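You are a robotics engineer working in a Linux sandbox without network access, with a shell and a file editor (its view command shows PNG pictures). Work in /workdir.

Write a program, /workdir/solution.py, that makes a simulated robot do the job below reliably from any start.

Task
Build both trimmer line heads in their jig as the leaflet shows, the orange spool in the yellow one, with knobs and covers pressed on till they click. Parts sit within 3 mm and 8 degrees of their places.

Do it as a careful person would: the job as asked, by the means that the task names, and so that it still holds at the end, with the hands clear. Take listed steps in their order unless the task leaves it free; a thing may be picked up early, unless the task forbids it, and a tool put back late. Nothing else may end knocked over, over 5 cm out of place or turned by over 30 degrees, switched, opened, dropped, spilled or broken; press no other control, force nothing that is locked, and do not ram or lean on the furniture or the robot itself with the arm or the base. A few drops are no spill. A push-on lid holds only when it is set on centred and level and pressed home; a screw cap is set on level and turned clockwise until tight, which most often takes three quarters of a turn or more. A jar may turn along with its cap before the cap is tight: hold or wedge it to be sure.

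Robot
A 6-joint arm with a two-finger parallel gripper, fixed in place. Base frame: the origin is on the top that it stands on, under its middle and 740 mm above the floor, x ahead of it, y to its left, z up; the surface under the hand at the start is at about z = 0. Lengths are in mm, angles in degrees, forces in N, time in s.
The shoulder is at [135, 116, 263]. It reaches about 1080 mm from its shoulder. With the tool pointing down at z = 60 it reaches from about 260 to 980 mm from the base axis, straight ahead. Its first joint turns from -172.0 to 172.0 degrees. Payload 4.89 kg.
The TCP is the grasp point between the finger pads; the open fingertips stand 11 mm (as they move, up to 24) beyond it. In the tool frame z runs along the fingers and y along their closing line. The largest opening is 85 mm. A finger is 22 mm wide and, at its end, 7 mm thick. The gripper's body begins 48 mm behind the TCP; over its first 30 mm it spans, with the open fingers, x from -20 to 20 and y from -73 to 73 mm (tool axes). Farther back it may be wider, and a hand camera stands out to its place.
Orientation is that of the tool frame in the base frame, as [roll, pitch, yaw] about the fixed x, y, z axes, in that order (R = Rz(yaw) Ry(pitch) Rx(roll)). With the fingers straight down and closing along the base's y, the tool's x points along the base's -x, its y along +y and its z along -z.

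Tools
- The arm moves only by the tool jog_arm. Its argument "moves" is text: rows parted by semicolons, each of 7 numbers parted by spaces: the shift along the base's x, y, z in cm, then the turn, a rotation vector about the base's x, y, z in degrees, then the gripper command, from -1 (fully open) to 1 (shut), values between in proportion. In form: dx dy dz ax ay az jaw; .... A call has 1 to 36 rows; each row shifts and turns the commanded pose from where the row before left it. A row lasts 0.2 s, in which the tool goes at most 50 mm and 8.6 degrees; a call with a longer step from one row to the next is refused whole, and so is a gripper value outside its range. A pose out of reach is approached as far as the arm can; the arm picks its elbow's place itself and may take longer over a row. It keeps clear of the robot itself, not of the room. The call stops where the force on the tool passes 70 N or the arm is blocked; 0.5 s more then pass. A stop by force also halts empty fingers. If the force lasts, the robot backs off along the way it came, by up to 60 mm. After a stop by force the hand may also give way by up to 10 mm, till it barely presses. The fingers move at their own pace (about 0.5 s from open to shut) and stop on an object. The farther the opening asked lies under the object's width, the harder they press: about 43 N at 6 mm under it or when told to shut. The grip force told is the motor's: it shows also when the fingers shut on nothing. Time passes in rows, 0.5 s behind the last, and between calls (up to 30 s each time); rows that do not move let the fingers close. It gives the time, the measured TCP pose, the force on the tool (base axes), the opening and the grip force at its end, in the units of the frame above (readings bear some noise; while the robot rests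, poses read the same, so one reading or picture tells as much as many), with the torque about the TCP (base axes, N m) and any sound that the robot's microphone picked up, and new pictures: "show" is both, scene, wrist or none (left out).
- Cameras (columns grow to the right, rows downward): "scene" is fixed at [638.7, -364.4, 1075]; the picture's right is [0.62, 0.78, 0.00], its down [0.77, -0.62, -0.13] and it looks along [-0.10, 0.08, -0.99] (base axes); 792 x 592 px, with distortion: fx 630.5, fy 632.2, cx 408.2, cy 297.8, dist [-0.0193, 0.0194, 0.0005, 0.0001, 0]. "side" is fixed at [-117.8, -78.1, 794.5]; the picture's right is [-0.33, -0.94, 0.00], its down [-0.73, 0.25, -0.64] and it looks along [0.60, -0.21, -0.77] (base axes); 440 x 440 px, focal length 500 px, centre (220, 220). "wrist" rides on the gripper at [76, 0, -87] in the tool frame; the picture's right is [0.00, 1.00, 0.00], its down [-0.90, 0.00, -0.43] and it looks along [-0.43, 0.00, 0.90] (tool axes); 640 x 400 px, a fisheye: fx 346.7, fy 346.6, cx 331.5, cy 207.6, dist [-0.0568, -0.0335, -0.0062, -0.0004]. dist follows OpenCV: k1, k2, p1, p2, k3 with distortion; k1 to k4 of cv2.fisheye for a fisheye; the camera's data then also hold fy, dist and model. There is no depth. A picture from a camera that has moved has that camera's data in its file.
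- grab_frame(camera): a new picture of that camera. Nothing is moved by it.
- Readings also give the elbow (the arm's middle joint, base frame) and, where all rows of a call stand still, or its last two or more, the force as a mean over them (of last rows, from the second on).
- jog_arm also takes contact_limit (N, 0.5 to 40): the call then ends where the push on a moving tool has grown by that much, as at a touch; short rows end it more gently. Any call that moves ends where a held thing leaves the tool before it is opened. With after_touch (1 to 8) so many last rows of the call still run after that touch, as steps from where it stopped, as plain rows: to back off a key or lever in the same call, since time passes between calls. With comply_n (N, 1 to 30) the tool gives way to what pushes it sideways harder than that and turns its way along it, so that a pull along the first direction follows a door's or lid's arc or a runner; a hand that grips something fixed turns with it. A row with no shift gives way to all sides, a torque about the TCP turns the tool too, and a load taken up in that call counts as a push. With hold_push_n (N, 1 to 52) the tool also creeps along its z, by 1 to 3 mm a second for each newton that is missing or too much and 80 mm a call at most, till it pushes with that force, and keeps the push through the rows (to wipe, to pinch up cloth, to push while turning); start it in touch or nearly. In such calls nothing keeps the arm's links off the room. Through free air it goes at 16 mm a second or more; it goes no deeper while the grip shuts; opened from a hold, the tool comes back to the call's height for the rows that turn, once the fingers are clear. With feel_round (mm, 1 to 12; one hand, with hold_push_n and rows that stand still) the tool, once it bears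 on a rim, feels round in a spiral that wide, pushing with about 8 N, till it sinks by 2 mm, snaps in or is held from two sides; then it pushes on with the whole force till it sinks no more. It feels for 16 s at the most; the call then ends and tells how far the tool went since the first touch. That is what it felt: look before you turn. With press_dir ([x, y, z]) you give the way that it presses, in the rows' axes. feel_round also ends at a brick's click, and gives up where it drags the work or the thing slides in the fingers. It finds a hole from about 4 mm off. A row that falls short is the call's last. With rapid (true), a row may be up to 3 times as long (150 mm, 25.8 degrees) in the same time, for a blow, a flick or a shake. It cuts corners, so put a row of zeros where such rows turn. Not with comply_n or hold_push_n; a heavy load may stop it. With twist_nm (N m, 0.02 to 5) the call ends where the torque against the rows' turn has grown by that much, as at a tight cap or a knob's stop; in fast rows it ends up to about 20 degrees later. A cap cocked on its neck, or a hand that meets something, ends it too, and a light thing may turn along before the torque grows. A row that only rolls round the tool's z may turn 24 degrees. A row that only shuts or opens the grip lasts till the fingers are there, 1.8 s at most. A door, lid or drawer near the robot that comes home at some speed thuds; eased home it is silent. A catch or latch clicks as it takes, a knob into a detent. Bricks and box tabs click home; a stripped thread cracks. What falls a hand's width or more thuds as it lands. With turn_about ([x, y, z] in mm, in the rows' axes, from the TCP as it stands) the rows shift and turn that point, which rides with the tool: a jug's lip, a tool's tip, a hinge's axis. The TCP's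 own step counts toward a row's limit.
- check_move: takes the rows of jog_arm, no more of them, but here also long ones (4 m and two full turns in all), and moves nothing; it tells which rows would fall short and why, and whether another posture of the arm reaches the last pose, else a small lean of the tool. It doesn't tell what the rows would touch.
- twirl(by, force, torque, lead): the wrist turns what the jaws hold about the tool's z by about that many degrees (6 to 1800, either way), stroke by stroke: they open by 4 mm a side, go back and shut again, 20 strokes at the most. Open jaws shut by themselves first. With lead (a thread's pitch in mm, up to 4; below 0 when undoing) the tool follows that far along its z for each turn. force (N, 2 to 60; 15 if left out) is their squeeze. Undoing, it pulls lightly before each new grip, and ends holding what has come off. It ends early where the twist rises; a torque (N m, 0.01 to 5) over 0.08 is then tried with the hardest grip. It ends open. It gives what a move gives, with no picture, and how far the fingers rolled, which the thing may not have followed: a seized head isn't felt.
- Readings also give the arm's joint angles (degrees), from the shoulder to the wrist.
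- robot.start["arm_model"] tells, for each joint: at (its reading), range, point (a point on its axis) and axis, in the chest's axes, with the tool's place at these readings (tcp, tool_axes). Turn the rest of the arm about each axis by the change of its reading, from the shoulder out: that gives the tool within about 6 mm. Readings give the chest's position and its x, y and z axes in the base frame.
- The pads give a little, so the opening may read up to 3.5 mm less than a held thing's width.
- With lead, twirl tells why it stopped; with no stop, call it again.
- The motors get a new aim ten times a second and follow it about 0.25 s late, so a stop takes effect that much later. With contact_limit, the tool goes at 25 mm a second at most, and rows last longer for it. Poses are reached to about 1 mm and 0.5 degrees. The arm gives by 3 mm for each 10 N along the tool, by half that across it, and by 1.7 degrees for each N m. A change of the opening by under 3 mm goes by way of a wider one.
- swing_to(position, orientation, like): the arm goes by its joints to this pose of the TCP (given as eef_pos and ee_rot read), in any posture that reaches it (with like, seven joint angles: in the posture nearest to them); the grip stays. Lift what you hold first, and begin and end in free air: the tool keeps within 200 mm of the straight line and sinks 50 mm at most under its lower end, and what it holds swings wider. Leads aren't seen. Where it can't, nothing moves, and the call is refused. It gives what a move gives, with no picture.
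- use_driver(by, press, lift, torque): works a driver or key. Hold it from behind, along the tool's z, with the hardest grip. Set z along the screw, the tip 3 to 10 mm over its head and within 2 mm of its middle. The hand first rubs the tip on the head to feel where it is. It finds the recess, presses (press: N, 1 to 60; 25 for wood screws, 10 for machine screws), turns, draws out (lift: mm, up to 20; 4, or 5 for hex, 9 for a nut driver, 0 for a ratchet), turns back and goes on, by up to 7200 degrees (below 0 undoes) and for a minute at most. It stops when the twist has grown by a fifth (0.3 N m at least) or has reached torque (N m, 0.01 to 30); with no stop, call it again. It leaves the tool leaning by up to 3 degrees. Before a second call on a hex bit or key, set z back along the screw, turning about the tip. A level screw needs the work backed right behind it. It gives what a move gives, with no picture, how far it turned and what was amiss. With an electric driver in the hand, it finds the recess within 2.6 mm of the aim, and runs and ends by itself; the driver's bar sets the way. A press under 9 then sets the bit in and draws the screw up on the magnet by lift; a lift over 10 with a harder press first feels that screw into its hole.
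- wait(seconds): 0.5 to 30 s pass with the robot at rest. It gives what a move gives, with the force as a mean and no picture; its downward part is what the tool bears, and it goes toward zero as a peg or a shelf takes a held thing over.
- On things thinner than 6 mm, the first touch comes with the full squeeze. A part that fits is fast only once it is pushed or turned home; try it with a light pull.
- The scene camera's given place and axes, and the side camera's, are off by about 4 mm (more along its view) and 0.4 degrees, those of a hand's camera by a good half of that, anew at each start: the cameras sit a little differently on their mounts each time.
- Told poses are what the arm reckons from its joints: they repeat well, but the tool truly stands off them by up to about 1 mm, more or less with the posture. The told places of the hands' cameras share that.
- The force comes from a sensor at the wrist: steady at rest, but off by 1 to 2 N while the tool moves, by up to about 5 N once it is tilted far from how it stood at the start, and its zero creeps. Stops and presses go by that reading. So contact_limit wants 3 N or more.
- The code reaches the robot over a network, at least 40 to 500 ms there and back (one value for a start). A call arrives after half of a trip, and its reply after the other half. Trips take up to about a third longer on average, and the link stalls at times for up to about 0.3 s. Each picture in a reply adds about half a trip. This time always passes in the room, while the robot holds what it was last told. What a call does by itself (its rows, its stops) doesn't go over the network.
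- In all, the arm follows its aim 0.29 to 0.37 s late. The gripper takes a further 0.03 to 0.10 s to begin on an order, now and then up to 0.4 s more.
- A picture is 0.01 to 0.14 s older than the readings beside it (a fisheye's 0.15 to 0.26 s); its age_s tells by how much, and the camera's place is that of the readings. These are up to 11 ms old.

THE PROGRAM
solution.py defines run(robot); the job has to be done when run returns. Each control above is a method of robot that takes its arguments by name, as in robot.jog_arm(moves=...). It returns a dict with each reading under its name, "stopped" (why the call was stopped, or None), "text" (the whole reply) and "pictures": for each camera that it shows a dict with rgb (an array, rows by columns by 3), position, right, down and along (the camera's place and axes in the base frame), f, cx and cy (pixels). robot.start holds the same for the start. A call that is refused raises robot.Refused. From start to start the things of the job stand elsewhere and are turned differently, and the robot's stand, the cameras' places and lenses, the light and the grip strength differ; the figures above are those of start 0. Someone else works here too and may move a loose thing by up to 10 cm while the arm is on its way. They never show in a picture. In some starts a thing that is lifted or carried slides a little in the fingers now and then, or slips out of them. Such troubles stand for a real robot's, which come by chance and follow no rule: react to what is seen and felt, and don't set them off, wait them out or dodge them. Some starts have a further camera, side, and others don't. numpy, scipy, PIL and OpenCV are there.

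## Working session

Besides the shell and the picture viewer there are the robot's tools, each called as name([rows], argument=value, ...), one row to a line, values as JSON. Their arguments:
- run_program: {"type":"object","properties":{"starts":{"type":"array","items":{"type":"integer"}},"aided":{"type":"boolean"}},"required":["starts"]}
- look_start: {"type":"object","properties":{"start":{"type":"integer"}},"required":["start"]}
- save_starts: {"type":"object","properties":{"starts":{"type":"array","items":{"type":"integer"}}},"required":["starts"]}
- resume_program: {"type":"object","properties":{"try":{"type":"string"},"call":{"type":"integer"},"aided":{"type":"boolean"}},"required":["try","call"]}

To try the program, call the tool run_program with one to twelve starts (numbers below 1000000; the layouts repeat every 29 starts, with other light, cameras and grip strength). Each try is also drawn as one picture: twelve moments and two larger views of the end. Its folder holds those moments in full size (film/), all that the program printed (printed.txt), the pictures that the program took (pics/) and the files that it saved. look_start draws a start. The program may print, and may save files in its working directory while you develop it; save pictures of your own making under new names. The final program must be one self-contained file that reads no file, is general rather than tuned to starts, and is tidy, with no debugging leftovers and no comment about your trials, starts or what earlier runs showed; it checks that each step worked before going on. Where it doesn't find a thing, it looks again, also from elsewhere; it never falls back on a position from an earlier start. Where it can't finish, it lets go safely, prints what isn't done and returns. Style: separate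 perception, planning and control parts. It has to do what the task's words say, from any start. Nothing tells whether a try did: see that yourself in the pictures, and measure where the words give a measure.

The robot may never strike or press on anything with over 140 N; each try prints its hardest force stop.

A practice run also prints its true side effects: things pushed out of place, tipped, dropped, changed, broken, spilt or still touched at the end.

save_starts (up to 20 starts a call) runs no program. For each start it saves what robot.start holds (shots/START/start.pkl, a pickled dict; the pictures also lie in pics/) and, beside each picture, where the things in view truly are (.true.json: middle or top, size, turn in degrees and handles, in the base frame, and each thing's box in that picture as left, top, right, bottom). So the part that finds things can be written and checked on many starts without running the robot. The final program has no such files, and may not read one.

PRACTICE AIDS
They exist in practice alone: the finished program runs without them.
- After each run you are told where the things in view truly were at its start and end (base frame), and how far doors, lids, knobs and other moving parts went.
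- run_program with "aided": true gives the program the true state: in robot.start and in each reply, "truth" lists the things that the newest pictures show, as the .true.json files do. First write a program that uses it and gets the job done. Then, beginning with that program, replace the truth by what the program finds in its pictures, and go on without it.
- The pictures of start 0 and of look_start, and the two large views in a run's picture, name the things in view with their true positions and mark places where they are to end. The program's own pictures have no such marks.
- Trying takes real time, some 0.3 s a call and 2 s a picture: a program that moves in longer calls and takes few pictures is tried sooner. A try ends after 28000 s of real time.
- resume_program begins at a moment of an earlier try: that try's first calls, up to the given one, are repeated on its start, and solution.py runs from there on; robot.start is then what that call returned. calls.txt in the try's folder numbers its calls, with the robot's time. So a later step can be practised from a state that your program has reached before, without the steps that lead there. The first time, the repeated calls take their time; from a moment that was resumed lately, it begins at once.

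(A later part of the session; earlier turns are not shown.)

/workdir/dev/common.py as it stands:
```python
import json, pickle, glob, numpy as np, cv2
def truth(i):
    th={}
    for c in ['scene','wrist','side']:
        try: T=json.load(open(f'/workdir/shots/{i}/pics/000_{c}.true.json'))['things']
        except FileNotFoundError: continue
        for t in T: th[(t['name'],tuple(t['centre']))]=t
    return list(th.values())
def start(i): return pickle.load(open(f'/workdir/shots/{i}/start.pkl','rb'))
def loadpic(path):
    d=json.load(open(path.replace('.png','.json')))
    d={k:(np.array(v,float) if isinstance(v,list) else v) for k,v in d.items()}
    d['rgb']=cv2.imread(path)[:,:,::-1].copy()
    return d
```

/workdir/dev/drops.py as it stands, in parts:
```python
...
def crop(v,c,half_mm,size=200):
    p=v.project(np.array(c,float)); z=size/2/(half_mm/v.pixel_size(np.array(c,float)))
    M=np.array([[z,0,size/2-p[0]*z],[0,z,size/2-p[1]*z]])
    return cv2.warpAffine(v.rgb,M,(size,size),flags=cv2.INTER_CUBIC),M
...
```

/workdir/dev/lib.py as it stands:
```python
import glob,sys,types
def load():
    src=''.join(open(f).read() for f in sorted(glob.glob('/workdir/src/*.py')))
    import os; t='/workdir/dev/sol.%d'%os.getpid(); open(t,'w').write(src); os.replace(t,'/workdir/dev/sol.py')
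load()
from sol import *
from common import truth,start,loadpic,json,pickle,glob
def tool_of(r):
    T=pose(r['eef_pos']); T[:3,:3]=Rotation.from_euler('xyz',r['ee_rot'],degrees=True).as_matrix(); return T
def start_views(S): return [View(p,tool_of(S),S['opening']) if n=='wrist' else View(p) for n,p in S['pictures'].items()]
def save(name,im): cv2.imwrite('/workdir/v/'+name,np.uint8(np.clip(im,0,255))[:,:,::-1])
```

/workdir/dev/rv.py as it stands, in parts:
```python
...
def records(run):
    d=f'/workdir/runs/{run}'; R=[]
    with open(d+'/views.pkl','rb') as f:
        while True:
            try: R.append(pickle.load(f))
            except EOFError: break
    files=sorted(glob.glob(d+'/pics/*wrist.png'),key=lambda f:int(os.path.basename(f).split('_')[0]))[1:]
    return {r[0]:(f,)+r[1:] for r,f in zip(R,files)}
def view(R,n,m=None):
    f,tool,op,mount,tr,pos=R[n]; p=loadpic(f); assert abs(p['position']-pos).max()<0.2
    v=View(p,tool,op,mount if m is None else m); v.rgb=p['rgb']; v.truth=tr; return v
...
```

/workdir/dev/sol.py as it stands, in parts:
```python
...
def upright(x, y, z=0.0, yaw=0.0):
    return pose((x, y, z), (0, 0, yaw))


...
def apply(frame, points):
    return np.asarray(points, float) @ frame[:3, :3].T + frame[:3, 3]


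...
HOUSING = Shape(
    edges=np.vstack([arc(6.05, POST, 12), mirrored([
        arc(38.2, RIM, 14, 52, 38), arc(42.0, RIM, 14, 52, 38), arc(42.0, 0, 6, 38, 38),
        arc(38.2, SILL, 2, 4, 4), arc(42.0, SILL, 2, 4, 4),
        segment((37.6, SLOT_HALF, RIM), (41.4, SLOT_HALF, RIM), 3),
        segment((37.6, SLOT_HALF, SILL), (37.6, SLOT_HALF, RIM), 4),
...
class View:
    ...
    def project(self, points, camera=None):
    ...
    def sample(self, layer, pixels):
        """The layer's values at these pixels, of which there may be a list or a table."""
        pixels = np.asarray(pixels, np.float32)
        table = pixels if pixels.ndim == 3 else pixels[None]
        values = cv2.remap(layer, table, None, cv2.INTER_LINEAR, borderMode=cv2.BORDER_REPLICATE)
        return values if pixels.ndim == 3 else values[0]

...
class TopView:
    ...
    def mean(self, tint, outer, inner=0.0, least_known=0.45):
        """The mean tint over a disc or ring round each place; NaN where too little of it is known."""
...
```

```bash
cd /workdir && cat dev/rv.py dev/t11.py; cat runs/024_start117/printed.txt; grep -n "above\|TROUBLE\|=====" runs/024_start117/log.txt | head -60
```

```text
from lib import *
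import os
np.set_printoptions(precision=2,suppress=True,linewidth=200)
def records(run):
    d=f'/workdir/runs/{run}'; R=[]
    with open(d+'/views.pkl','rb') as f:
        while True:
            try: R.append(pickle.load(f))
            except EOFError: break
    files=sorted(glob.glob(d+'/pics/*wrist.png'),key=lambda f:int(os.path.basename(f).split('_')[0]))[1:]
    return {r[0]:(f,)+r[1:] for r,f in zip(R,files)}
def view(R,n,m=None):
    f,tool,op,mount,tr,pos=R[n]; p=loadpic(f); assert abs(p['position']-pos).max()<0.2
    v=View(p,tool,op,mount if m is None else m); v.rgb=p['rgb']; v.truth=tr; return v
def room(run): return pickle.load(open(f'/workdir/runs/{run}/room.pkl','rb'))
def overlay(v,shape,frame,blockers=(),half=110,zoom=2):
    c=v.project(apply(frame,[0,0,10])); M=np.array([[zoom,0,half*zoom-c[0]*zoom],[0,zoom,half*zoom-c[1]*zoom]])
    im=cv2.warpAffine(v.rgb,M,(2*half*zoom,)*2,flags=cv2.INTER_CUBIC)
    for p in visible_edges(v,shape,frame,blockers)[1]: cv2.circle(im,tuple(np.int32((M@[*p,1])*16)),14,(0,255,255),-1,cv2.LINE_AA,4)
    return im
from rv import *
ims=[]
for a in sys.argv[1:]:
    run,n=a.split(':'); R=records(run); v=view(R,int(n)); ims.append(v.rgb)
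if len(ims)%2: ims.append(ims[0]*0)
save('a.png',np.vstack([np.hstack(ims[i:i+2]) for i in range(0,len(ims),2)]))
Trying again with the yellow housing of the yellow head: the yellow housing is not where it was seen.
Trying again with the yellow housing of the yellow head: the yellow housing is not where it was seen.
Trying again with the yellow housing of the yellow head: the yellow housing is not where it was seen.
Trying again with the yellow housing of the yellow head: the yellow housing is not where it was seen.
Trying again with the yellow housing of the yellow head: the yellow housing is not where it was seen.
Trying again with the spring of the yellow head: the spring does not sit in the fingers as it did.
Trying again with the knob of the yellow head: the knob has moved.
Trying again with the knob of the red head: the knob is out of the hand's reach.
Trying again with the knob of the red head: the knob is out of the hand's reach.
Trying again with the knob of the red head: the knob is out of the hand's reach.
Trying again with the knob of the red head: the knob is out of the hand's reach.
Stopped: no knob was found that the hand can take.
Not done: knob of the red head; yellow cover of the yellow head; red cover of the red head.
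34:===== yellow housing of the yellow head
42:above None None []
45:above None None []
46:TROUBLE the yellow housing is not where it was seen
47:===== yellow housing of the yellow head
56:above None None []
59:above None None []
60:TROUBLE the yellow housing is not where it was seen
61:===== yellow housing of the yellow head
70:above None None []
73:above None None []
74:TROUBLE the yellow housing is not where it was seen
75:===== yellow housing of the yellow head
84:above None None []
87:above None None []
88:TROUBLE the yellow housing is not where it was seen
89:===== yellow housing of the yellow head
112:===== yellow housing of the yellow head
123:above None None []
126:above None None []
127:TROUBLE the yellow housing is not where it was seen
128:===== yellow housing of the yellow head
140:above yellow housing (array([ 790.47, -154.57,   -0.  ]), np.float64(164.59370722669686), 0.7344878212345212) []
175:===== red housing of the red head
184:above red housing (array([ 373.19, -149.47,   -0.  ]), np.float64(26.507215510306644), 0.8044021183015477) []
226:===== eyelet of the yellow head
235:above eyelet (array([ 606.08, -442.14,    0.  ]), np.float64(-1.0482750090176438), 0.8530668550442358) []
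271:===== eyelet of the yellow head
280:above eyelet (array([ 346.61, -351.83,    0.  ]), np.float64(150.92046531229863), 0.8076474901441919) []
321:===== eyelet of the red head
330:above eyelet (array([ 163.27, -349.38,    0.  ]), np.float64(115.5193622276489), 0.8482623951484547) []
373:===== eyelet of the red head
383:above eyelet (array([ 851.24, -397.57,    0.  ]), np.float64(62.09604009394321), 0.8276807061139282) []
418:===== spring of the yellow head
427:above spring (array([ 722.43, -402.57,   -0.  ]), np.float64(0.005583903003844478), 0.79579300010449) []
449:TROUBLE the spring does not sit in the fingers as it did
450:===== spring of the yellow head
461:above spring (array([ 598.96, -179.04,    0.  ]), np.float64(-0.000562969176550468), 0.674607368410969) []
497:===== spring of the red head
506:above spring (array([ 369.59, -256.82,    0.  ]), np.float64(0.00909929782198586), 0.8190826662488003) []
541:===== orange spool of the yellow head
550:above orange spool (array([ 774.17, -280.76,   -0.  ]), np.float64(0.006466467276488844), 0.7334791115116723) []
583:===== green spool of the red head
592:above green spool (array([ 272.52, -369.44,   -0.  ]), np.float64(-0.6556178595915834), 0.7827845558147453) []
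627:===== knob of the yellow head
637:above knob (array([ 862.1 , -499.95,   -0.  ]), np.float64(-4.9136605019365724), 0.858089543683353) []
646:TROUBLE the knob has moved
647:===== knob of the yellow head
653:above knob (array([ 255.54, -539.17,   -0.  ]), np.float64(-4.248497640464481), 0.8702696724869042) []
690:===== knob of the red head
704:above knob (array([ 798.45, -539.82,   -0.  ]), np.float64(-5.1197563906687105), 0.849908059266712) []
708:TROUBLE the knob is out of the hand's reach
709:===== knob of the red head
711:TROUBLE the knob is out of the hand's reach
712:===== knob of the red head
714:TROUBLE the knob is out of the hand's reach
715:===== knob of the red head
717:TROUBLE the knob is out of the hand's reach
718:===== knob of the red head
```

```bash
cd /workdir && cat dev/t24.py; cat dev/t23.py; cat dev/t18.py; cat dev/summ.py
```

```text
from lib import *
np.set_printoptions(precision=0,suppress=True,linewidth=200)
L=pickle.load(open('../runs/023_start47/limits.pkl','rb'))
for a,b in L:
    l=(arm_posture(a[None])[2][0]+arm_posture(b[None])[2][0])/2
    print(length(l[:,:2]-CAMERA_POST),'z',l[[0,8],2],'out',length(l[[0,8],:2]-SHOULDER[:2]))
from rv import *
import sol,time
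sol.note=lambda *a: None
jig,leaf,mount=room('020_start105')
R=Room(jig,leaf); part=Part(KINDS['spring'],'',upright(-143,-300,yaw=-27)); R.loose=[part,Part(KINDS['spool'],'',upright(147,-287)),Part(KINDS['knob'],'',upright(66,-441)),Part(KINDS['cover'],'',upright(17,-539))]
for yaw in (135,142.5,150,157.5):
    turn=hand_pose((0,0,0),yaw,57)
    G=sorted(pinches(part,part.kind.handles[0],turn),key=lambda o:o[0])
    G=[g for g in G if lowest_point(g[1].tool,18)>1.3]
    for c,g in G[:3]:
        ok,_,links=arm_posture(g.tool[None]); cc,r=hand_spheres(g.opening); P=apply(g.tool,cc)
        print(yaw,round(c),g.tool[:3,3].round(),ok,R.clearance([g.tool],g.opening,fingers=False).round(),length(links[0,:,:2]-CAMERA_POST).round()[[0,4,8]],(R.fixed_distance(P)-r).round(),(R.fixed_distance(links)-60).min())
h=R.relief(part.middle)
for yaw in (142.5,150):
    turn=hand_pose((0,0,0),yaw,57)
    print('rough',R.clearance([shifted(turn, part.middle - 10 * turn[:3, 2])],18,fingers=False))
    for c,g in sorted(pinches(part,part.kind.handles[0],turn),key=lambda o:o[0])[:12]:
        P=apply(g.tool,np.vstack([finger_points(round(o)) for o in (g.opening,g.most+2)]))
        print(yaw,round(c),(P[:,2]-h(P)).min().round(1),R.clearance([shifted(g.tool,r*UP) for r in (0,25,50)],g.opening,fingers=False))
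# coverage of the grasp planner for parts that lie in and round the cups
from rv import *
import time, multiprocessing as mp, sol
sol.note=lambda *a: None
cv2.setNumThreads(1)
jig,leaf,_=room('018_start28')
def scene(eyelets=4):
    R=Room(jig,leaf); H=[jig@upright(x,0,PLATE_TOP) for x in (RING_X,-RING_X)]
    R.placed=[Part(KINDS['housing'],'',h) for h in H]+[Part(KINDS['eyelet'],'',h@upright(x,0,SILL)) for h in H for x in (SLOT_X,-SLOT_X)][:eyelets]
    return R,H
def sample(seed):
    rng=np.random.default_rng(seed); name=('spring','eyelet')[seed%2]; kind=KINDS[name]; where=('cup','cup','plate')[seed//2%3]
    R,H=scene(4 if name=='spring' else 3)
    while True:
        face=[(0,0,0),(90,0,0),(0,90,0)][rng.choice(3,p=(.5,.25,.25) if name=='spring' else (.4,.1,.5))]
        xy=H[rng.integers(2)][:2,3]+rng.uniform(-30,30,2) if where=='cup' else apply(jig,[*rng.uniform(-1,1,2)*(150,90),0])[:2]
        f=upright(*xy,yaw=rng.uniform(0,360))@pose(turn=face)@pose(-kind.height/2*UP); p=Part(kind,'',f,astray=True)
        loc=abs(apply(inverse(jig),p.hull)[:,:2]); on=(loc<PLATE_HALF).all(axis=1)
        if 0<on.mean()<1: continue
        p.pose=shifted(f,((PLATE_TOP+CUP_FLOOR if where=='cup' else PLATE_TOP*on.all())+0.3-p.hull[:,2].min())*UP)
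        r=min(length((p.middle-h[:3,3])[:2]) for h in H)
        if (r<34)!=(where=='cup') or r<12 or r>66: continue
        if not any(s.solid(apply(inverse(w),p.hull)).any() for s,w in R.solids(p.middle)): break
    R.loose=[p]; t0=time.time()
    g=next(plan_grasps(R,p,hand_pose(apply(jig,(0,0,150)),90)),None)
    return name,where,face,round(r),g and (round(np.degrees(np.arcsin(g.tool[2,0]))),round(g.opening-g.most+3,1),(apply(inverse(g.tool),p.middle)-[0,0,fingertip(g.most-3)]).round(0).tolist(),round(g.most-3,1)),round(time.time()-t0)
if __name__=='__main__':
    with mp.Pool(2) as P: res=P.map(sample,range(int(sys.argv[1])),1)
    print('found',sum(r[4] is not None for r in res),'of',len(res),'max time',max(r[5] for r in res))
    for r in sorted(res,key=lambda r:r[:4]):
        if r[4] is None or len(sys.argv)>2: print(*r)
import re,sys,glob,numpy as np
# one short report per run: troubles, repeated insertions, odd placings
for f in sorted(sum([glob.glob(f'/workdir/runs/{a}*/log.txt') for a in sys.argv[1:]],[])):
    L=open(f).read().split('\n'); step=''; n=0; out=[]; clock=0; pic=0; placed=0
    for l in L:
        if l.startswith('   >'):
            clock=l.split()[1]; m=re.search(r"'pic': (\d+)",l); pic=m.group(1) if m else pic
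            m=re.search(r"'heard': '(.*?)'",l)
            if m and m.group(1)!='snap': out.append(f'  {clock} heard {m.group(1)}')
        if l.startswith('====='): step=l[6:].replace(' of the','').replace(' head',''); n=0
        if l.startswith('INSERT'): n+=1
        if l.startswith(('TROUBLE','TRUTH','FOUND')): out.append(f'  {clock} p{pic} {step}: {l[:230]}')
        if l.startswith('PLACED'):
            placed+=1; m=re.match(r'PLACED .*? \[(.*?)\] (\S+) \[(.*?)\] (\[.*?\]) (.*)',l); off=np.array(m.group(1).split(),float); sc=float(m.group(3)); T=eval(m.group(5))
            if n>1 or np.hypot(*off[:2])>1.2 or sc<0.35 or any(2<t[3]<178 for t in T): out.append(f'  {clock} p{pic} {step}: {n} checks, off {off[:2]} score {sc} {[t[1:4] for t in T]}')
    print(f.split('/')[-2],'placed',placed,'t',clock); 
    if out: print('\n'.join(out[:40]))
```

```bash
cd /workdir && sed -n 34,141p runs/024_start117/log.txt | cut -c1-220; sed -n 690,730p runs/024_start117/log.txt | cut -c1-260; cat dev/lib.py
```

```text
===== yellow housing of the yellow head
   > 51.30 [550.6, -298.4, 184.4] [179.9, 0.0, 90.2] F [-0.3, -0.4, 0.3] o 85.20 0.10   
   > 52.40 [550.7, -298.4, 184.4] [180.0, 0.0, 90.1] F [-0.5, -0.47, 0.48] o 85.20 0.00   {'pic': 10}
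overlook []
   direct gaps [  59.   58.   59.   62.   66.   72.   73.   73.   73.   70.   65. -100. -100.   58.   59.   62.   66.   72.   73.   73.   73.   70.   65.   61.]
grasp yellow housing direct
   > 55.30 [666.5, -189.2, 94.4] [-179.7, -12.0, 74.8] F [-1.5, -1.4, 0.4] o 24.50 0.10   
   > 56.40 [666.3, -189.5, 94.5] [-179.8, -12.0, 74.8] F [-1.26, -0.79, 0.41] o 24.50 0.00   {'pic': 11}
above None None []
   > 58.70 [627.4, -188.7, 93.4] [179.7, -0.1, 104.6] F [-0.1, -0.3, 0.1] o 24.50 0.00   
   > 59.90 [627.4, -188.8, 93.4] [179.7, -0.1, 104.6] F [-0.07, -0.35, -0.13] o 24.50 0.00   {'pic': 12}
above None None []
TROUBLE the yellow housing is not where it was seen
===== yellow housing of the yellow head
   > 64.10 [789.6, -137.8, 184.8] [-179.9, 9.9, 44.9] F [-0.8, -0.3, 1.0] o 85.20 0.10   
   > 65.30 [789.8, -137.8, 185.0] [-179.9, 9.9, 45.0] F [-0.28, -0.13, 0.67] o 85.20 0.10   {'pic': 13}
  stock yellow housing [ 681.6  -134.33   17.  ] False 0.68 0.90 []
  stock orange spool [ 774.73 -279.37   20.  ] False 0.73 0.97 []
   direct gaps [  60.   59.   60.   63.   67.   73.   73.   73.   73.   70.   66. -100. -100.   59.   60.   63.   67.   73.   73.   73.   73.   70.   66.   62.]
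grasp yellow housing direct
   > 69.00 [667.5, -188.9, 94.4] [179.8, -11.8, 74.8] F [-1.0, -0.3, 0.1] o 25.20 0.10   
   > 70.10 [667.5, -188.9, 94.5] [-180.0, -11.7, 74.7] F [-0.4, -0.08, 0.01] o 25.20 0.10   {'pic': 14}
above None None []
   > 72.50 [628.1, -188.7, 92.6] [179.9, -0.1, 104.7] F [-0.3, 0.0, 0.3] o 25.20 0.00   
   > 73.60 [627.4, -188.4, 92.8] [180.0, -0.2, 104.7] F [-0.65, -0.31, 0.32] o 25.20 0.00   {'pic': 15}
above None None []
TROUBLE the yellow housing is not where it was seen
===== yellow housing of the yellow head
   > 76.20 [631.0, -139.0, 184.9] [-180.0, -14.6, 90.1] F [-0.9, -0.4, 0.6] o 85.20 0.00   
   > 77.30 [631.0, -139.2, 184.8] [-179.9, -14.8, 90.1] F [-1.2, -0.74, 0.38] o 85.20 0.10   {'pic': 16}
  stock red housing [ 374.   -149.48   17.  ] False 0.76 1.12 []
  stock yellow housing [ 680.86 -135.02   17.  ] False 0.63 0.85 []
   direct gaps [  59.   58.   59.   62.   66.   72.   73.   73.   73.   70.   65. -100. -100.   58.   59.   62.   66.   72.   73.   73.   73.   70.   65.   61.]
grasp yellow housing direct
   > 80.80 [665.7, -188.3, 94.1] [-179.9, -12.5, 74.9] F [-0.8, -0.7, -0.1] o 24.80 0.00   
   > 82.00 [665.6, -188.2, 94.2] [-180.0, -12.4, 75.0] F [-1.0, -0.34, -0.01] o 24.80 0.10   {'pic': 17}
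above None None []
   > 84.30 [627.1, -189.6, 92.6] [179.8, 0.5, 104.4] F [0.2, -0.3, -0.1] o 24.80 0.10   
   > 85.40 [627.2, -189.4, 92.5] [179.9, 0.4, 104.3] F [0.14, -0.6, -0.26] o 24.80 0.00   {'pic': 18}
above None None []
TROUBLE the yellow housing is not where it was seen
===== yellow housing of the yellow head
   > 88.50 [710.4, -137.4, 184.9] [179.8, -14.9, 90.3] F [-1.3, -0.2, 0.0] o 85.20 0.10   
   > 89.70 [710.3, -137.9, 184.9] [179.7, -15.0, 90.4] F [-1.61, -0.36, 0.6] o 85.20 0.00   {'pic': 19}
  stock yellow housing [ 681.03 -134.74   17.  ] False 0.61 0.84 []
  stock red housing [ 374.37 -149.64   17.  ] False 0.78 1.28 []
   direct gaps [  59.   58.   59.   62.   67.   72.   73.   73.   73.   70.   65. -100. -100.   58.   59.   62.   67.   72.   73.   73.   73.   70.   65.   62.]
grasp yellow housing direct
   > 93.20 [666.4, -189.4, 93.9] [-179.5, -12.3, 74.6] F [-1.0, 0.2, 0.4] o 25.20 0.00   
   > 94.30 [666.5, -189.3, 94.1] [-179.5, -12.2, 74.6] F [-1.09, -0.31, 0.4] o 25.20 0.00   {'pic': 20}
above None None []
   > 96.70 [626.9, -188.7, 92.5] [179.8, -0.1, 104.9] F [-0.1, 0.2, 0.0] o 25.20 0.10   
   > 97.80 [627.3, -188.7, 92.9] [179.9, -0.1, 104.9] F [-0.01, -0.33, 0.26] o 25.20 0.10   {'pic': 21}
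above None None []
TROUBLE the yellow housing is not where it was seen
===== yellow housing of the yellow head
   > 101.60 [709.4, -58.1, 184.1] [179.8, 10.2, 45.1] F [-1.1, -0.4, 0.6] o 85.20 0.10   
   > 102.70 [709.4, -58.3, 184.2] [179.9, 10.1, 45.2] F [-0.58, -0.67, 0.34] o 85.20 0.00   {'pic': 22}
  stock yellow cover [ 516.13 -117.6     9.5 ] False 0.62 1.10 []
  stock orange spool [ 774.04 -279.65   20.  ] False 0.76 1.11 []
  stray [ 680.51 -137.66   20.  ] 59.26 False False
   > 106.20 [608.0, -157.6, 112.9] [179.9, -0.1, 75.1] F [-0.2, -0.6, 0.3] o 85.20 0.10   
   > 107.30 [608.3, -157.3, 113.1] [180.0, 0.0, 75.0] F [-0.53, -0.27, 0.31] o 85.20 0.00   {'pic': 23}
   > 109.50 [752.7, -157.1, 112.0] [-179.8, -0.2, 105.1] F [-0.1, 0.1, 0.6] o 85.20 0.00   
   > 110.60 [752.5, -157.3, 112.4] [-180.0, -0.1, 105.0] F [-0.61, -0.03, 0.5] o 85.20 0.10   {'pic': 24}
   > 113.00 [726.2, -223.6, 89.8] [179.9, -23.9, 75.0] F [-1.2, -0.1, -0.1] o 85.20 0.20   
   > 114.20 [726.2, -223.7, 89.7] [179.9, -23.9, 75.0] F [-1.17, 0.04, 0.22] o 85.20 0.00   {'pic': 25}
lying (array([ 680.97, -134.95,   16.86]), np.float64(0.27924132910963767), np.float64(0.6009767405809615), np.float64(3.419530775798483))
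standing None None
FOUND yellow housing (True, array([ 681. , -135. ,   16.9]), 0) []
  stock yellow housing [ 680.97 -134.95   16.86] True 0.60 0.00 []
   cost 8.39
grasp yellow housing (array([ 680.97, -134.97,   38.66]), 81, 0, np.int64(0), np.True_, np.float64(25.0), np.float64(12.0))
   > 127.60 [680.8, -135.1, 67.6] [179.9, 0.0, 80.8] F [0.0, -0.3, 0.5] o 25.20 0.10   
settle 0 [-0.17 -0.13  0.16] [ 0.02  0.1  -0.04]
   > 130.50 [681.4, -135.2, 38.2] [179.9, -0.1, 80.8] F [-0.6, 0.1, 0.5] o 25.20 0.00 {'contact_limit': 5}  
   > 132.00 [681.3, -135.2, 38.2] [179.9, 0.0, 80.8] F [-0.26, 0.12, 0.35] o 12.00 29.30   
   > 133.10 [681.0, -135.3, 50.3] [179.9, -0.1, 80.8] F [-0.5, 0.4, -0.7] o 12.00 30.10   
===== yellow housing of the yellow head
   > 136.60 [790.8, -154.9, 53.7] [-179.9, 0.0, 80.8] F [-0.7, -0.3, -0.2] o 12.00 29.70   
   > 138.90 [790.5, -155.0, 38.3] [-180.0, 0.0, 80.8] F [-0.6, -0.4, 1.3] o 12.00 29.60 {'contact_limit': 4} stopped in row 7: the force on the tool changed by as much as was asked; the commanded pose now lies on the ro 
   > 140.30 [790.5, -155.0, 38.3] [-180.0, 0.0, 80.8] F [-0.91, -0.19, 0.79] o 20.00 0.10   
   > 141.80 [790.4, -154.8, 72.2] [-180.0, 0.0, 80.8] F [-1.0, -0.7, -0.7] o 20.00 0.10   
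SETDOWN [ 790.13 -154.75   16.96] []
   direct gaps [  55.   57.   61.   66.   73.   73.   73.   73.   67.   61.   57.   55.   55.   57.   61.   66.   73.   70.   70.   73.   67.   61. -100. -100.]
grasp yellow housing direct
   > 143.40 [790.5, -154.8, 73.0] [-180.0, 0.0, 80.8] F [-1.1, -0.3, 0.5] o 20.00 0.10   
   > 144.90 [789.8, -211.5, 94.5] [180.0, -11.8, 89.8] F [-0.5, -0.2, 0.6] o 24.80 0.20   
   > 146.10 [789.8, -211.3, 94.4] [180.0, -11.8, 89.8] F [-0.86, 0.12, 0.35] o 24.80 0.00   {'pic': 26}
above None None []
   > 148.50 [752.0, -219.5, 92.8] [179.9, 0.0, 120.1] F [-0.7, -0.7, 0.1] o 24.80 0.10   
   > 149.60 [752.1, -219.4, 92.7] [-180.0, 0.0, 120.0] F [-0.54, -0.56, 0.09] o 24.80 0.00   {'pic': 27}
above None None []
TROUBLE the yellow housing is not where it was seen
===== yellow housing of the yellow head
   > 153.30 [790.8, -219.1, 185.8] [179.9, 9.7, -179.9] F [-0.4, 0.1, 0.1] o 85.20 0.10   
   > 154.50 [790.8, -219.3, 185.7] [179.9, 9.7, -180.0] F [-1.39, 0.12, -0.06] o 85.20 0.00   {'pic': 28}
  stock yellow housing [ 790.68 -154.72   17.  ] False 0.74 0.81 []
  stock orange spool [ 774.69 -280.76   20.  ] False 0.76 0.79 []
  stock knob [ 861.75 -498.8    12.  ] False 0.73 1.18 []
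  stock spring [ 723.06 -401.85    8.  ] False 0.66 0.91 []
  stock eyelet [ 851.3  -396.72    8.25] False 0.67 0.99 []
   direct gaps [  56.   56.   58.   62.   67.   73.   70.   70.   73.   68.   62. -100. -100.   56.   58.   62.   67.   73.   73.   73.   73.   68.   62.   58.]
grasp yellow housing direct
   > 159.30 [805.1, -99.7, 93.7] [-179.9, -11.9, -105.4] F [-0.5, -0.7, 0.5] o 25.20 0.00   
   > 160.50 [805.0, -100.0, 93.8] [-179.8, -11.9, -105.5] F [0.1, -0.81, 0.74] o 25.20 0.00   {'pic': 29}
above yellow housing (array([ 790.47, -154.57,   -0.  ]), np.float64(164.59370722669686), 0.7344878212345212) []
  stock yellow housing [ 790.47 -154.56   17.  ] False 0.73 0.56 []
===== knob of the red head
   > 629.00 [619.3, -299.1, 100.0] [-179.6, 0.2, 0.1] F [-0.7, -0.4, -0.2] o 43.50 0.10   
   > 632.60 [550.2, -298.4, 184.2] [179.9, 0.0, 90.1] F [0.0, -0.5, 0.0] o 85.20 0.00   
   > 633.80 [550.3, -298.4, 184.2] [-180.0, 0.0, 90.0] F [-0.07, -0.41, -0.34] o 85.20 0.00   {'pic': 103}
overlook [0.64, 0.61, 0.63, 0.67, 0.68, 0.75, 0.0, 0.0, 0.75, 0.8, 0.74]
   > 636.40 [711.4, -459.4, 185.3] [-179.9, -14.8, 45.0] F [-1.1, -0.3, -0.5] o 85.20 0.20   
   > 637.50 [711.2, -459.0, 185.5] [179.8, -14.8, 45.1] F [-1.02, -0.01, -0.99] o 85.20 0.00   {'pic': 104}
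  stock knob [ 798.51 -539.51   12.  ] False 0.84 0.91 []
  stock spring [ 418.88 -272.22    8.  ] False 0.47 1.32 []
   direct gaps [-100. -100. -100. -100. -100. -100. -100. -100. -100. -100. -100. -100. -100. -100. -100. -100. -100. -100. -100. -100. -100. -100. -100. -100.]
   cost 68.84
grasp knob (array([ 806.3 , -525.18,   28.11]), 61, -33, np.int64(-33), np.True_, np.float64(38.0), np.float64(33.0))
   > 644.20 [749.8, -512.6, 94.1] [-179.7, -12.1, -28.6] F [-0.8, -0.5, 0.4] o 38.50 0.10   
   > 645.40 [749.7, -512.7, 94.1] [-179.7, -12.1, -28.5] F [-0.94, -0.5, -0.02] o 38.50 0.00   {'pic': 105}
above knob (array([ 798.45, -539.82,   -0.  ]), np.float64(-5.1197563906687105), 0.849908059266712) []
  stock knob [ 798.46 -539.84   12.  ] False 0.85 0.56 []
  stock knob [ 798.45 -539.82   12.  ] False 0.85 0.56 []
   direct gaps [-100. -100. -100. -100. -100. -100. -100. -100. -100. -100. -100. -100. -100. -100. -100. -100. -100. -100. -100. -100. -100. -100. -100. -100.]
TROUBLE the knob is out of the hand's reach
===== knob of the red head
   direct gaps [-100. -100. -100. -100. -100. -100. -100. -100. -100. -100. -100. -100. -100. -100. -100. -100. -100. -100. -100. -100. -100. -100. -100. -100.]
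TROUBLE the knob is out of the hand's reach
===== knob of the red head
   direct gaps [-100. -100. -100. -100. -100. -100. -100. -100. -100. -100. -100. -100. -100. -100. -100. -100. -100. -100. -100. -100. -100. -100. -100. -100.]
TROUBLE the knob is out of the hand's reach
===== knob of the red head
   direct gaps [-100. -100. -100. -100. -100. -100. -100. -100. -100. -100. -100. -100. -100. -100. -100. -100. -100. -100. -100. -100. -100. -100. -100. -100.]
TROUBLE the knob is out of the hand's reach
===== knob of the red head
   > 657.10 [749.6, -512.5, 102.2] [-179.7, -12.1, -28.5] F [-0.6, -0.5, -1.0] o 38.50 0.20   
   > 659.10 [870.9, -458.8, 185.2] [180.0, -15.0, 0.1] F [-1.0, 0.8, -0.9] o 84.80 0.10   
   > 660.20 [870.8, -458.9, 185.2] [180.0, -15.1, 0.0] F [-0.91, 0.33, -0.51] o 84.80 0.00   {'pic': 106}
   > 663.40 [950.9, -297.7, 185.3] [180.0, -15.1, 0.1] F [-1.1, -0.5, -0.4] o 84.80 0.10   
   > 664.50 [950.7, -298.1, 185.2] [-179.9, -15.1, 0.0] F [-0.79, 0.18, -0.66] o 84.80 0.00   {'pic': 107}
   > 670.20 [310.4, -138.6, 184.4] [179.7, 10.0, 0.3] F [-0.1, -0.6, 0.8] o 84.80 0.00   
   > 671.30 [310.5, -138.4, 185.2] [179.7, 10.2, 0.3] F [-0.6, -0.45, 0.86] o 84.80 0.00   {'pic': 108}
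   > 675.50 [550.5, 21.2, 185.4] [-179.9, 10.0, 90.3] F [-1.3, -0.1, -0.3] o 84.80 0.00   
   > 676.70 [550.5, 20.7, 185.5] [-179.9, 10.0, 90.3] F [-1.05, -0.19, 0.38] o 84.80 0.10   {'pic': 109}
  stock yellow cover [ 515.43 -117.64    9.5 ] False 0.61 0.99 []
   > 682.60 [149.8, -379.0, 184.7] [-179.9, -14.9, -179.9] F [-0.8, -0.5, 0.7] o 84.80 0.00   
   > 683.80 [150.3, -379.1, 184.6] [-179.7, -15.1, 180.0] F [-0.63, -0.06, 0.69] o 84.80 0.00   {'pic': 110}
import glob,sys,types
def load():
    src=''.join(open(f).read() for f in sorted(glob.glob('/workdir/src/*.py')))
    import os; t='/workdir/dev/sol.%d'%os.getpid(); open(t,'w').write(src); os.replace(t,'/workdir/dev/sol.py')
load()
from sol import *
from common import truth,start,loadpic,json,pickle,glob
def tool_of(r):
    T=pose(r['eef_pos']); T[:3,:3]=Rotation.from_euler('xyz',r['ee_rot'],degrees=True).as_matrix(); return T
def start_views(S): return [View(p,tool_of(S),S['opening']) if n=='wrist' else View(p) for n,p in S['pictures'].items()]
def save(name,im): cv2.imwrite('/workdir/v/'+name,np.uint8(np.clip(im,0,255))[:,:,::-1])
```

```bash
cd /workdir/dev && cat > t25.py <<'E'
from drops import *
R=records('024_start117'); rows=[]
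for n,c in ((11,(681,-135,20)),(12,(681,-135,20)),(26,(790.5,-154.6,20)),(29,(790.5,-154.6,20))):
    v=view(R,n); im,M=crop(v,c,70,280)
    lay=[cv2.warpAffine(np.float32(x),M,(280,280)) for x in (v.tints['thing']*255,v.value,v.saturation*500,v.rgb.max(axis=2)>=250)]
    lay[3]*=255
    rows.append(np.hstack([im]+[np.dstack([l]*3) for l in lay]))
    f=upright(c[0],c[1],0,164.6)
    pts=apply(f,HOUSING.inside); px=v.project(pts)
    print(n,v.sample(np.float32(v.rgb),px)[::3].round().tolist(), v.sample(v.value,px)[::3].round(), np.median(v.rgb.reshape(-1,3),axis=0))
save('a.png',np.vstack(rows))
E
python3 t25.py
```

```text
11 [[238.0, 234.0, 186.0], [239.0, 235.0, 168.0], [240.0, 237.0, 185.0], [239.0, 236.0, 202.0], [239.0, 235.0, 237.0], [237.0, 234.0, 201.0], [238.0, 189.0, 131.0], [237.0, 192.0, 64.0], [241.0, 236.0, 200.0], [239.0, 235.0, 199.0], [239.0, 235.0, 200.0]] [158. 159. 160. 160. 159. 158. 139. 139. 159. 159. 159.] [188. 195. 145.]
12 [[254.0, 249.0, 188.0], [253.0, 250.0, 182.0], [254.0, 251.0, 185.0], [255.0, 251.0, 199.0], [255.0, 252.0, 201.0], [254.0, 250.0, 204.0], [216.0, 146.0, 38.0], [254.0, 211.0, 74.0], [254.0, 250.0, 195.0], [254.0, 251.0, 199.0], [255.0, 251.0, 197.0]] [169. 170. 171. 171. 171. 170. 126. 149. 170. 171. 171.] [182. 190. 137.]
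26 [[255.0, 255.0, 218.0], [255.0, 255.0, 205.0], [255.0, 254.0, 208.0], [255.0, 255.0, 227.0], [255.0, 255.0, 254.0], [255.0, 255.0, 241.0], [255.0, 224.0, 166.0], [254.0, 215.0, 70.0], [255.0, 255.0, 227.0], [255.0, 255.0, 231.0], [255.0, 255.0, 225.0]] [149. 149. 149. 149. 149. 149. 131. 129. 149. 149. 149.] [218. 227. 172.]
29 [[240.0, 236.0, 127.0], [239.0, 227.0, 109.0], [240.0, 233.0, 120.0], [237.0, 191.0, 57.0], [241.0, 236.0, 145.0], [240.0, 237.0, 147.0], [169.0, 118.0, 68.0], [227.0, 159.0, 34.0], [242.0, 233.0, 128.0], [240.0, 237.0, 143.0], [242.0, 233.0, 123.0]] [169. 162. 166. 147. 168. 169. 105. 140. 166. 169. 166.] [177. 185. 138.]
```

View /workdir/v/a.png

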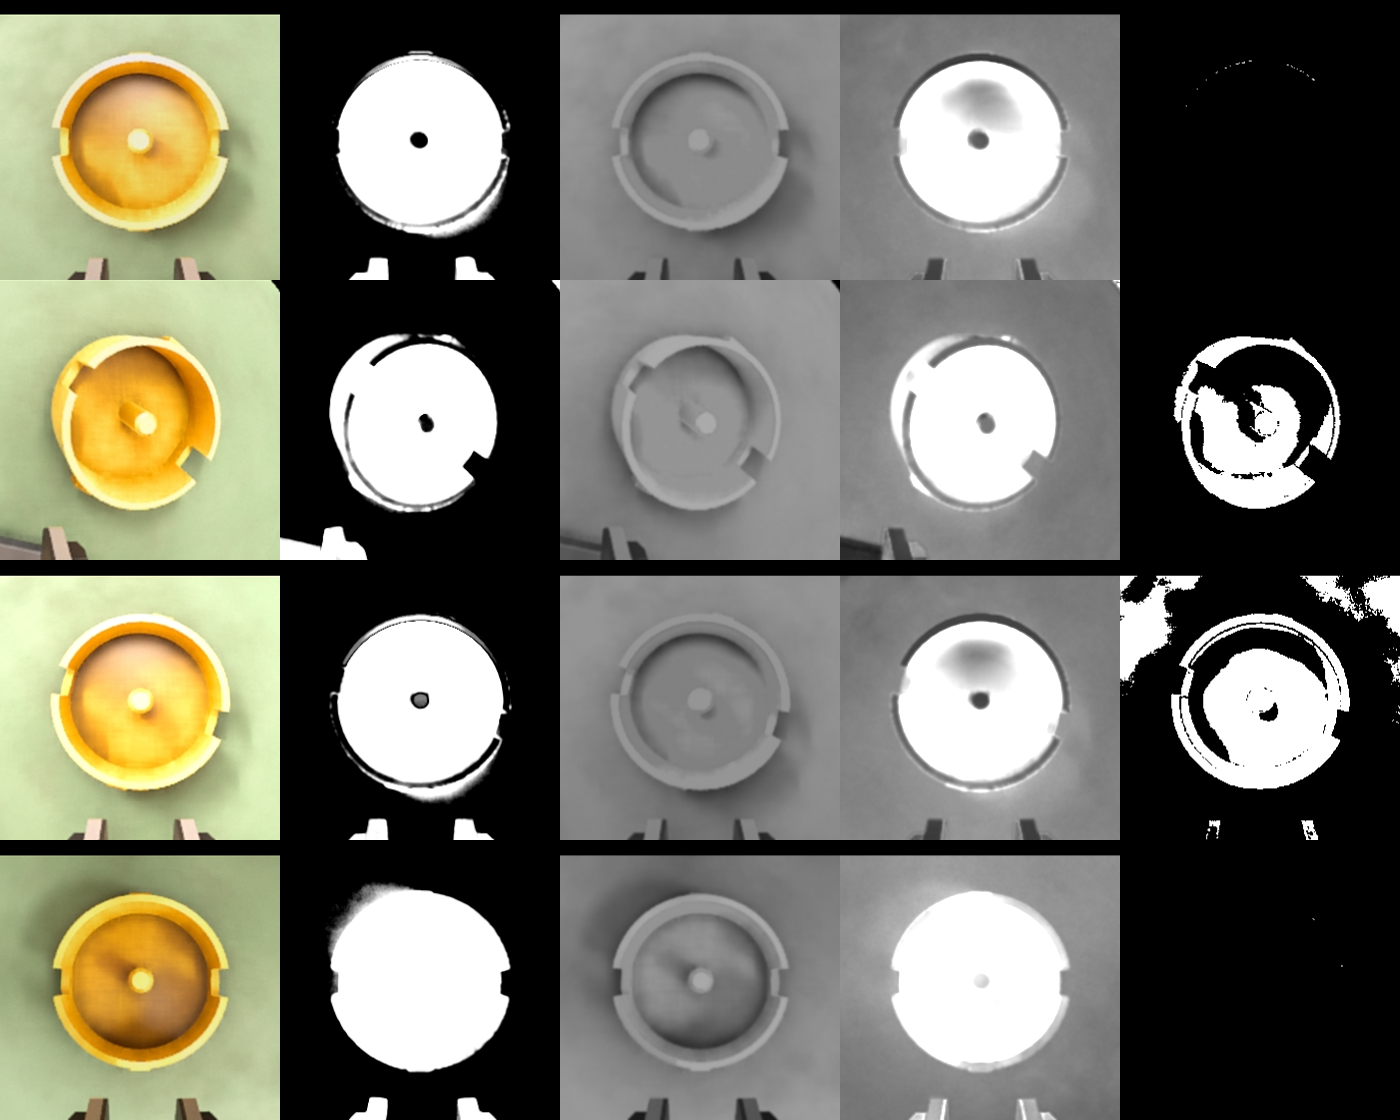

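```bash
cd /workdir/dev && cp -r ../src ../src_024 && cat > t26.py <<'E'
# how bright are the pictures of each run; share of burnt pixels
from rv import *
import collections
for d in sorted(glob.glob('/workdir/runs/02[04]*')+glob.glob('/workdir/runs/01[589]*')):
    fs=sorted(glob.glob(d+'/pics/*wrist.png'))[::4]
    if not fs: continue
    out=[]
    for f in fs:
        rgb=cv2.imread(f)[:,:,::-1]; r=cv2.GaussianBlur(np.float32(rgb[...,0]),(0,0),0.7); c=np.percentile(r,99.7)
        out.append((np.median(rgb[...,1]),c,(r>0.975*c).mean()*100))
    out=np.array(out); print(d.split('/')[-1],'median G',np.percentile(out[:,0],[10,50,100]).round(),'ceil',np.percentile(out[:,1],[0,20,50,100]).round(),'burnt%',np.percentile(out[:,2],[50,100]).round(1))
E
python3 t26.py
```

```text
015_start0 median G [121. 155. 190.] ceil [241. 254. 255. 255.] burnt% [2.  8.3]
015_start1 median G [138. 160. 197.] ceil [225. 235. 244. 255.] burnt% [2.6 9.9]
015_start2 median G [108. 128. 146.] ceil [160. 235. 242. 255.] burnt% [1.2 4.3]
015_start4 median G [122. 153. 189.] ceil [186. 234. 243. 255.] burnt% [ 2.1 11. ]
015_start6 median G [133. 155. 183.] ceil [188. 240. 251. 255.] burnt% [ 2.7 10.7]
015_start7 median G [132. 151. 205.] ceil [220. 251. 255. 255.] burnt% [ 3.3 11.4]
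018_start22 median G [145. 168. 194.] ceil [243. 255. 255. 255.] burnt% [3.1 9.4]
018_start23 median G [128. 150. 178.] ceil [192. 239. 251. 255.] burnt% [1.7 6. ]
018_start24 median G [146. 160. 213.] ceil [168. 254. 255. 255.] burnt% [ 2.2 14.6]
018_start25 median G [131. 152. 188.] ceil [190. 235. 243. 255.] burnt% [ 1.8 20.2]
018_start26 median G [156. 182. 216.] ceil [188. 243. 255. 255.] burnt% [3.3 9.7]
018_start27 median G [130. 150. 180.] ceil [201. 236. 250. 255.] burnt% [1.9 6.3]
018_start28 median G [155. 175. 218.] ceil [234. 254. 255. 255.] burnt% [ 4.1 22.1]
018_start3 median G [140. 162. 195.] ceil [205. 233. 249. 255.] burnt% [1.7 7.8]
019_start30 median G [106. 132. 162.] ceil [196. 252. 255. 255.] burnt% [2.4 6.6]
019_start31 median G [133. 154. 185.] ceil [208. 231. 237. 255.] burnt% [1.8 6. ]
019_start33 median G [133. 147. 192.] ceil [208. 245. 255. 255.] burnt% [ 2.7 14.4]
019_start35 median G [130. 150. 189.] ceil [201. 233. 241. 255.] burnt% [2.8 6.4]
019_start36 median G [135. 167. 203.] ceil [226. 241. 254. 255.] burnt% [ 2.8 10.1]
019_start38 median G [124. 152. 178.] ceil [193. 232. 254. 255.] burnt% [1.4 9.9]
019_start40 median G [142. 176. 212.] ceil [203. 247. 255. 255.] burnt% [3.  8.8]
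019_start44 median G [130. 153. 190.] ceil [165. 242. 253. 255.] burnt% [2.2 6.3]
020_start100 median G [143. 160. 187.] ceil [198. 242. 251. 255.] burnt% [1.8 5.5]
020_start101 median G [140. 165. 210.] ceil [188. 242. 255. 255.] burnt% [4.9 8.5]
020_start102 median G [154. 178. 214.] ceil [216. 255. 255. 255.] burnt% [3.3 8. ]
020_start103 median G [147. 166. 189.] ceil [183. 234. 245. 255.] burnt% [ 2.8 11.7]
020_start104 median G [160. 176. 211.] ceil [200. 254. 255. 255.] burnt% [ 3.8 13.6]
020_start105 median G [121. 138. 171.] ceil [177. 196. 216. 236.] burnt% [1.3 6.7]
020_start106 median G [134. 148. 172.] ceil [214. 249. 255. 255.] burnt% [1.9 7. ]
020_start107 median G [125. 147. 170.] ceil [159. 241. 250. 255.] burnt% [1.3 9.7]
020_start108 median G [134. 166. 206.] ceil [192. 254. 255. 255.] burnt% [ 2.6 14.4]
020_start109 median G [129. 145. 190.] ceil [181. 223. 235. 255.] burnt% [1.7 6.8]
024_start110 median G [140. 166. 199.] ceil [217. 255. 255. 255.] burnt% [ 3.9 12.6]
024_start111 median G [146. 172. 216.] ceil [223. 252. 255. 255.] burnt% [ 2.1 10.9]
024_start112 median G [160. 185. 233.] ceil [245. 254. 255. 255.] burnt% [ 2.8 13.5]
024_start113 median G [156. 177. 207.] ceil [217. 252. 255. 255.] burnt% [ 4.4 13.1]
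024_start114 median G [135. 152. 191.] ceil [172. 248. 255. 255.] burnt% [2.2 8.3]
024_start115 median G [130. 151. 193.] ceil [217. 251. 255. 255.] burnt% [2.6 7.1]
024_start116 median G [123. 150. 176.] ceil [191. 235. 253. 255.] burnt% [2.6 6.8]
024_start117 median G [133. 180. 221.] ceil [230. 246. 254. 255.] burnt% [ 4.5 13.6]
024_start47 median G [138. 179. 215.] ceil [233. 255. 255. 255.] burnt% [ 6.2 14.8]
024_start76 median G [117. 141. 174.] ceil [172. 225. 233. 253.] burnt% [2.2 6.7]
```

```bash
cd /workdir/dev && python3 t11.py 024_start117:22 024_start117:109 024_start117:16 024_start117:105
```

```text
(no output)
```

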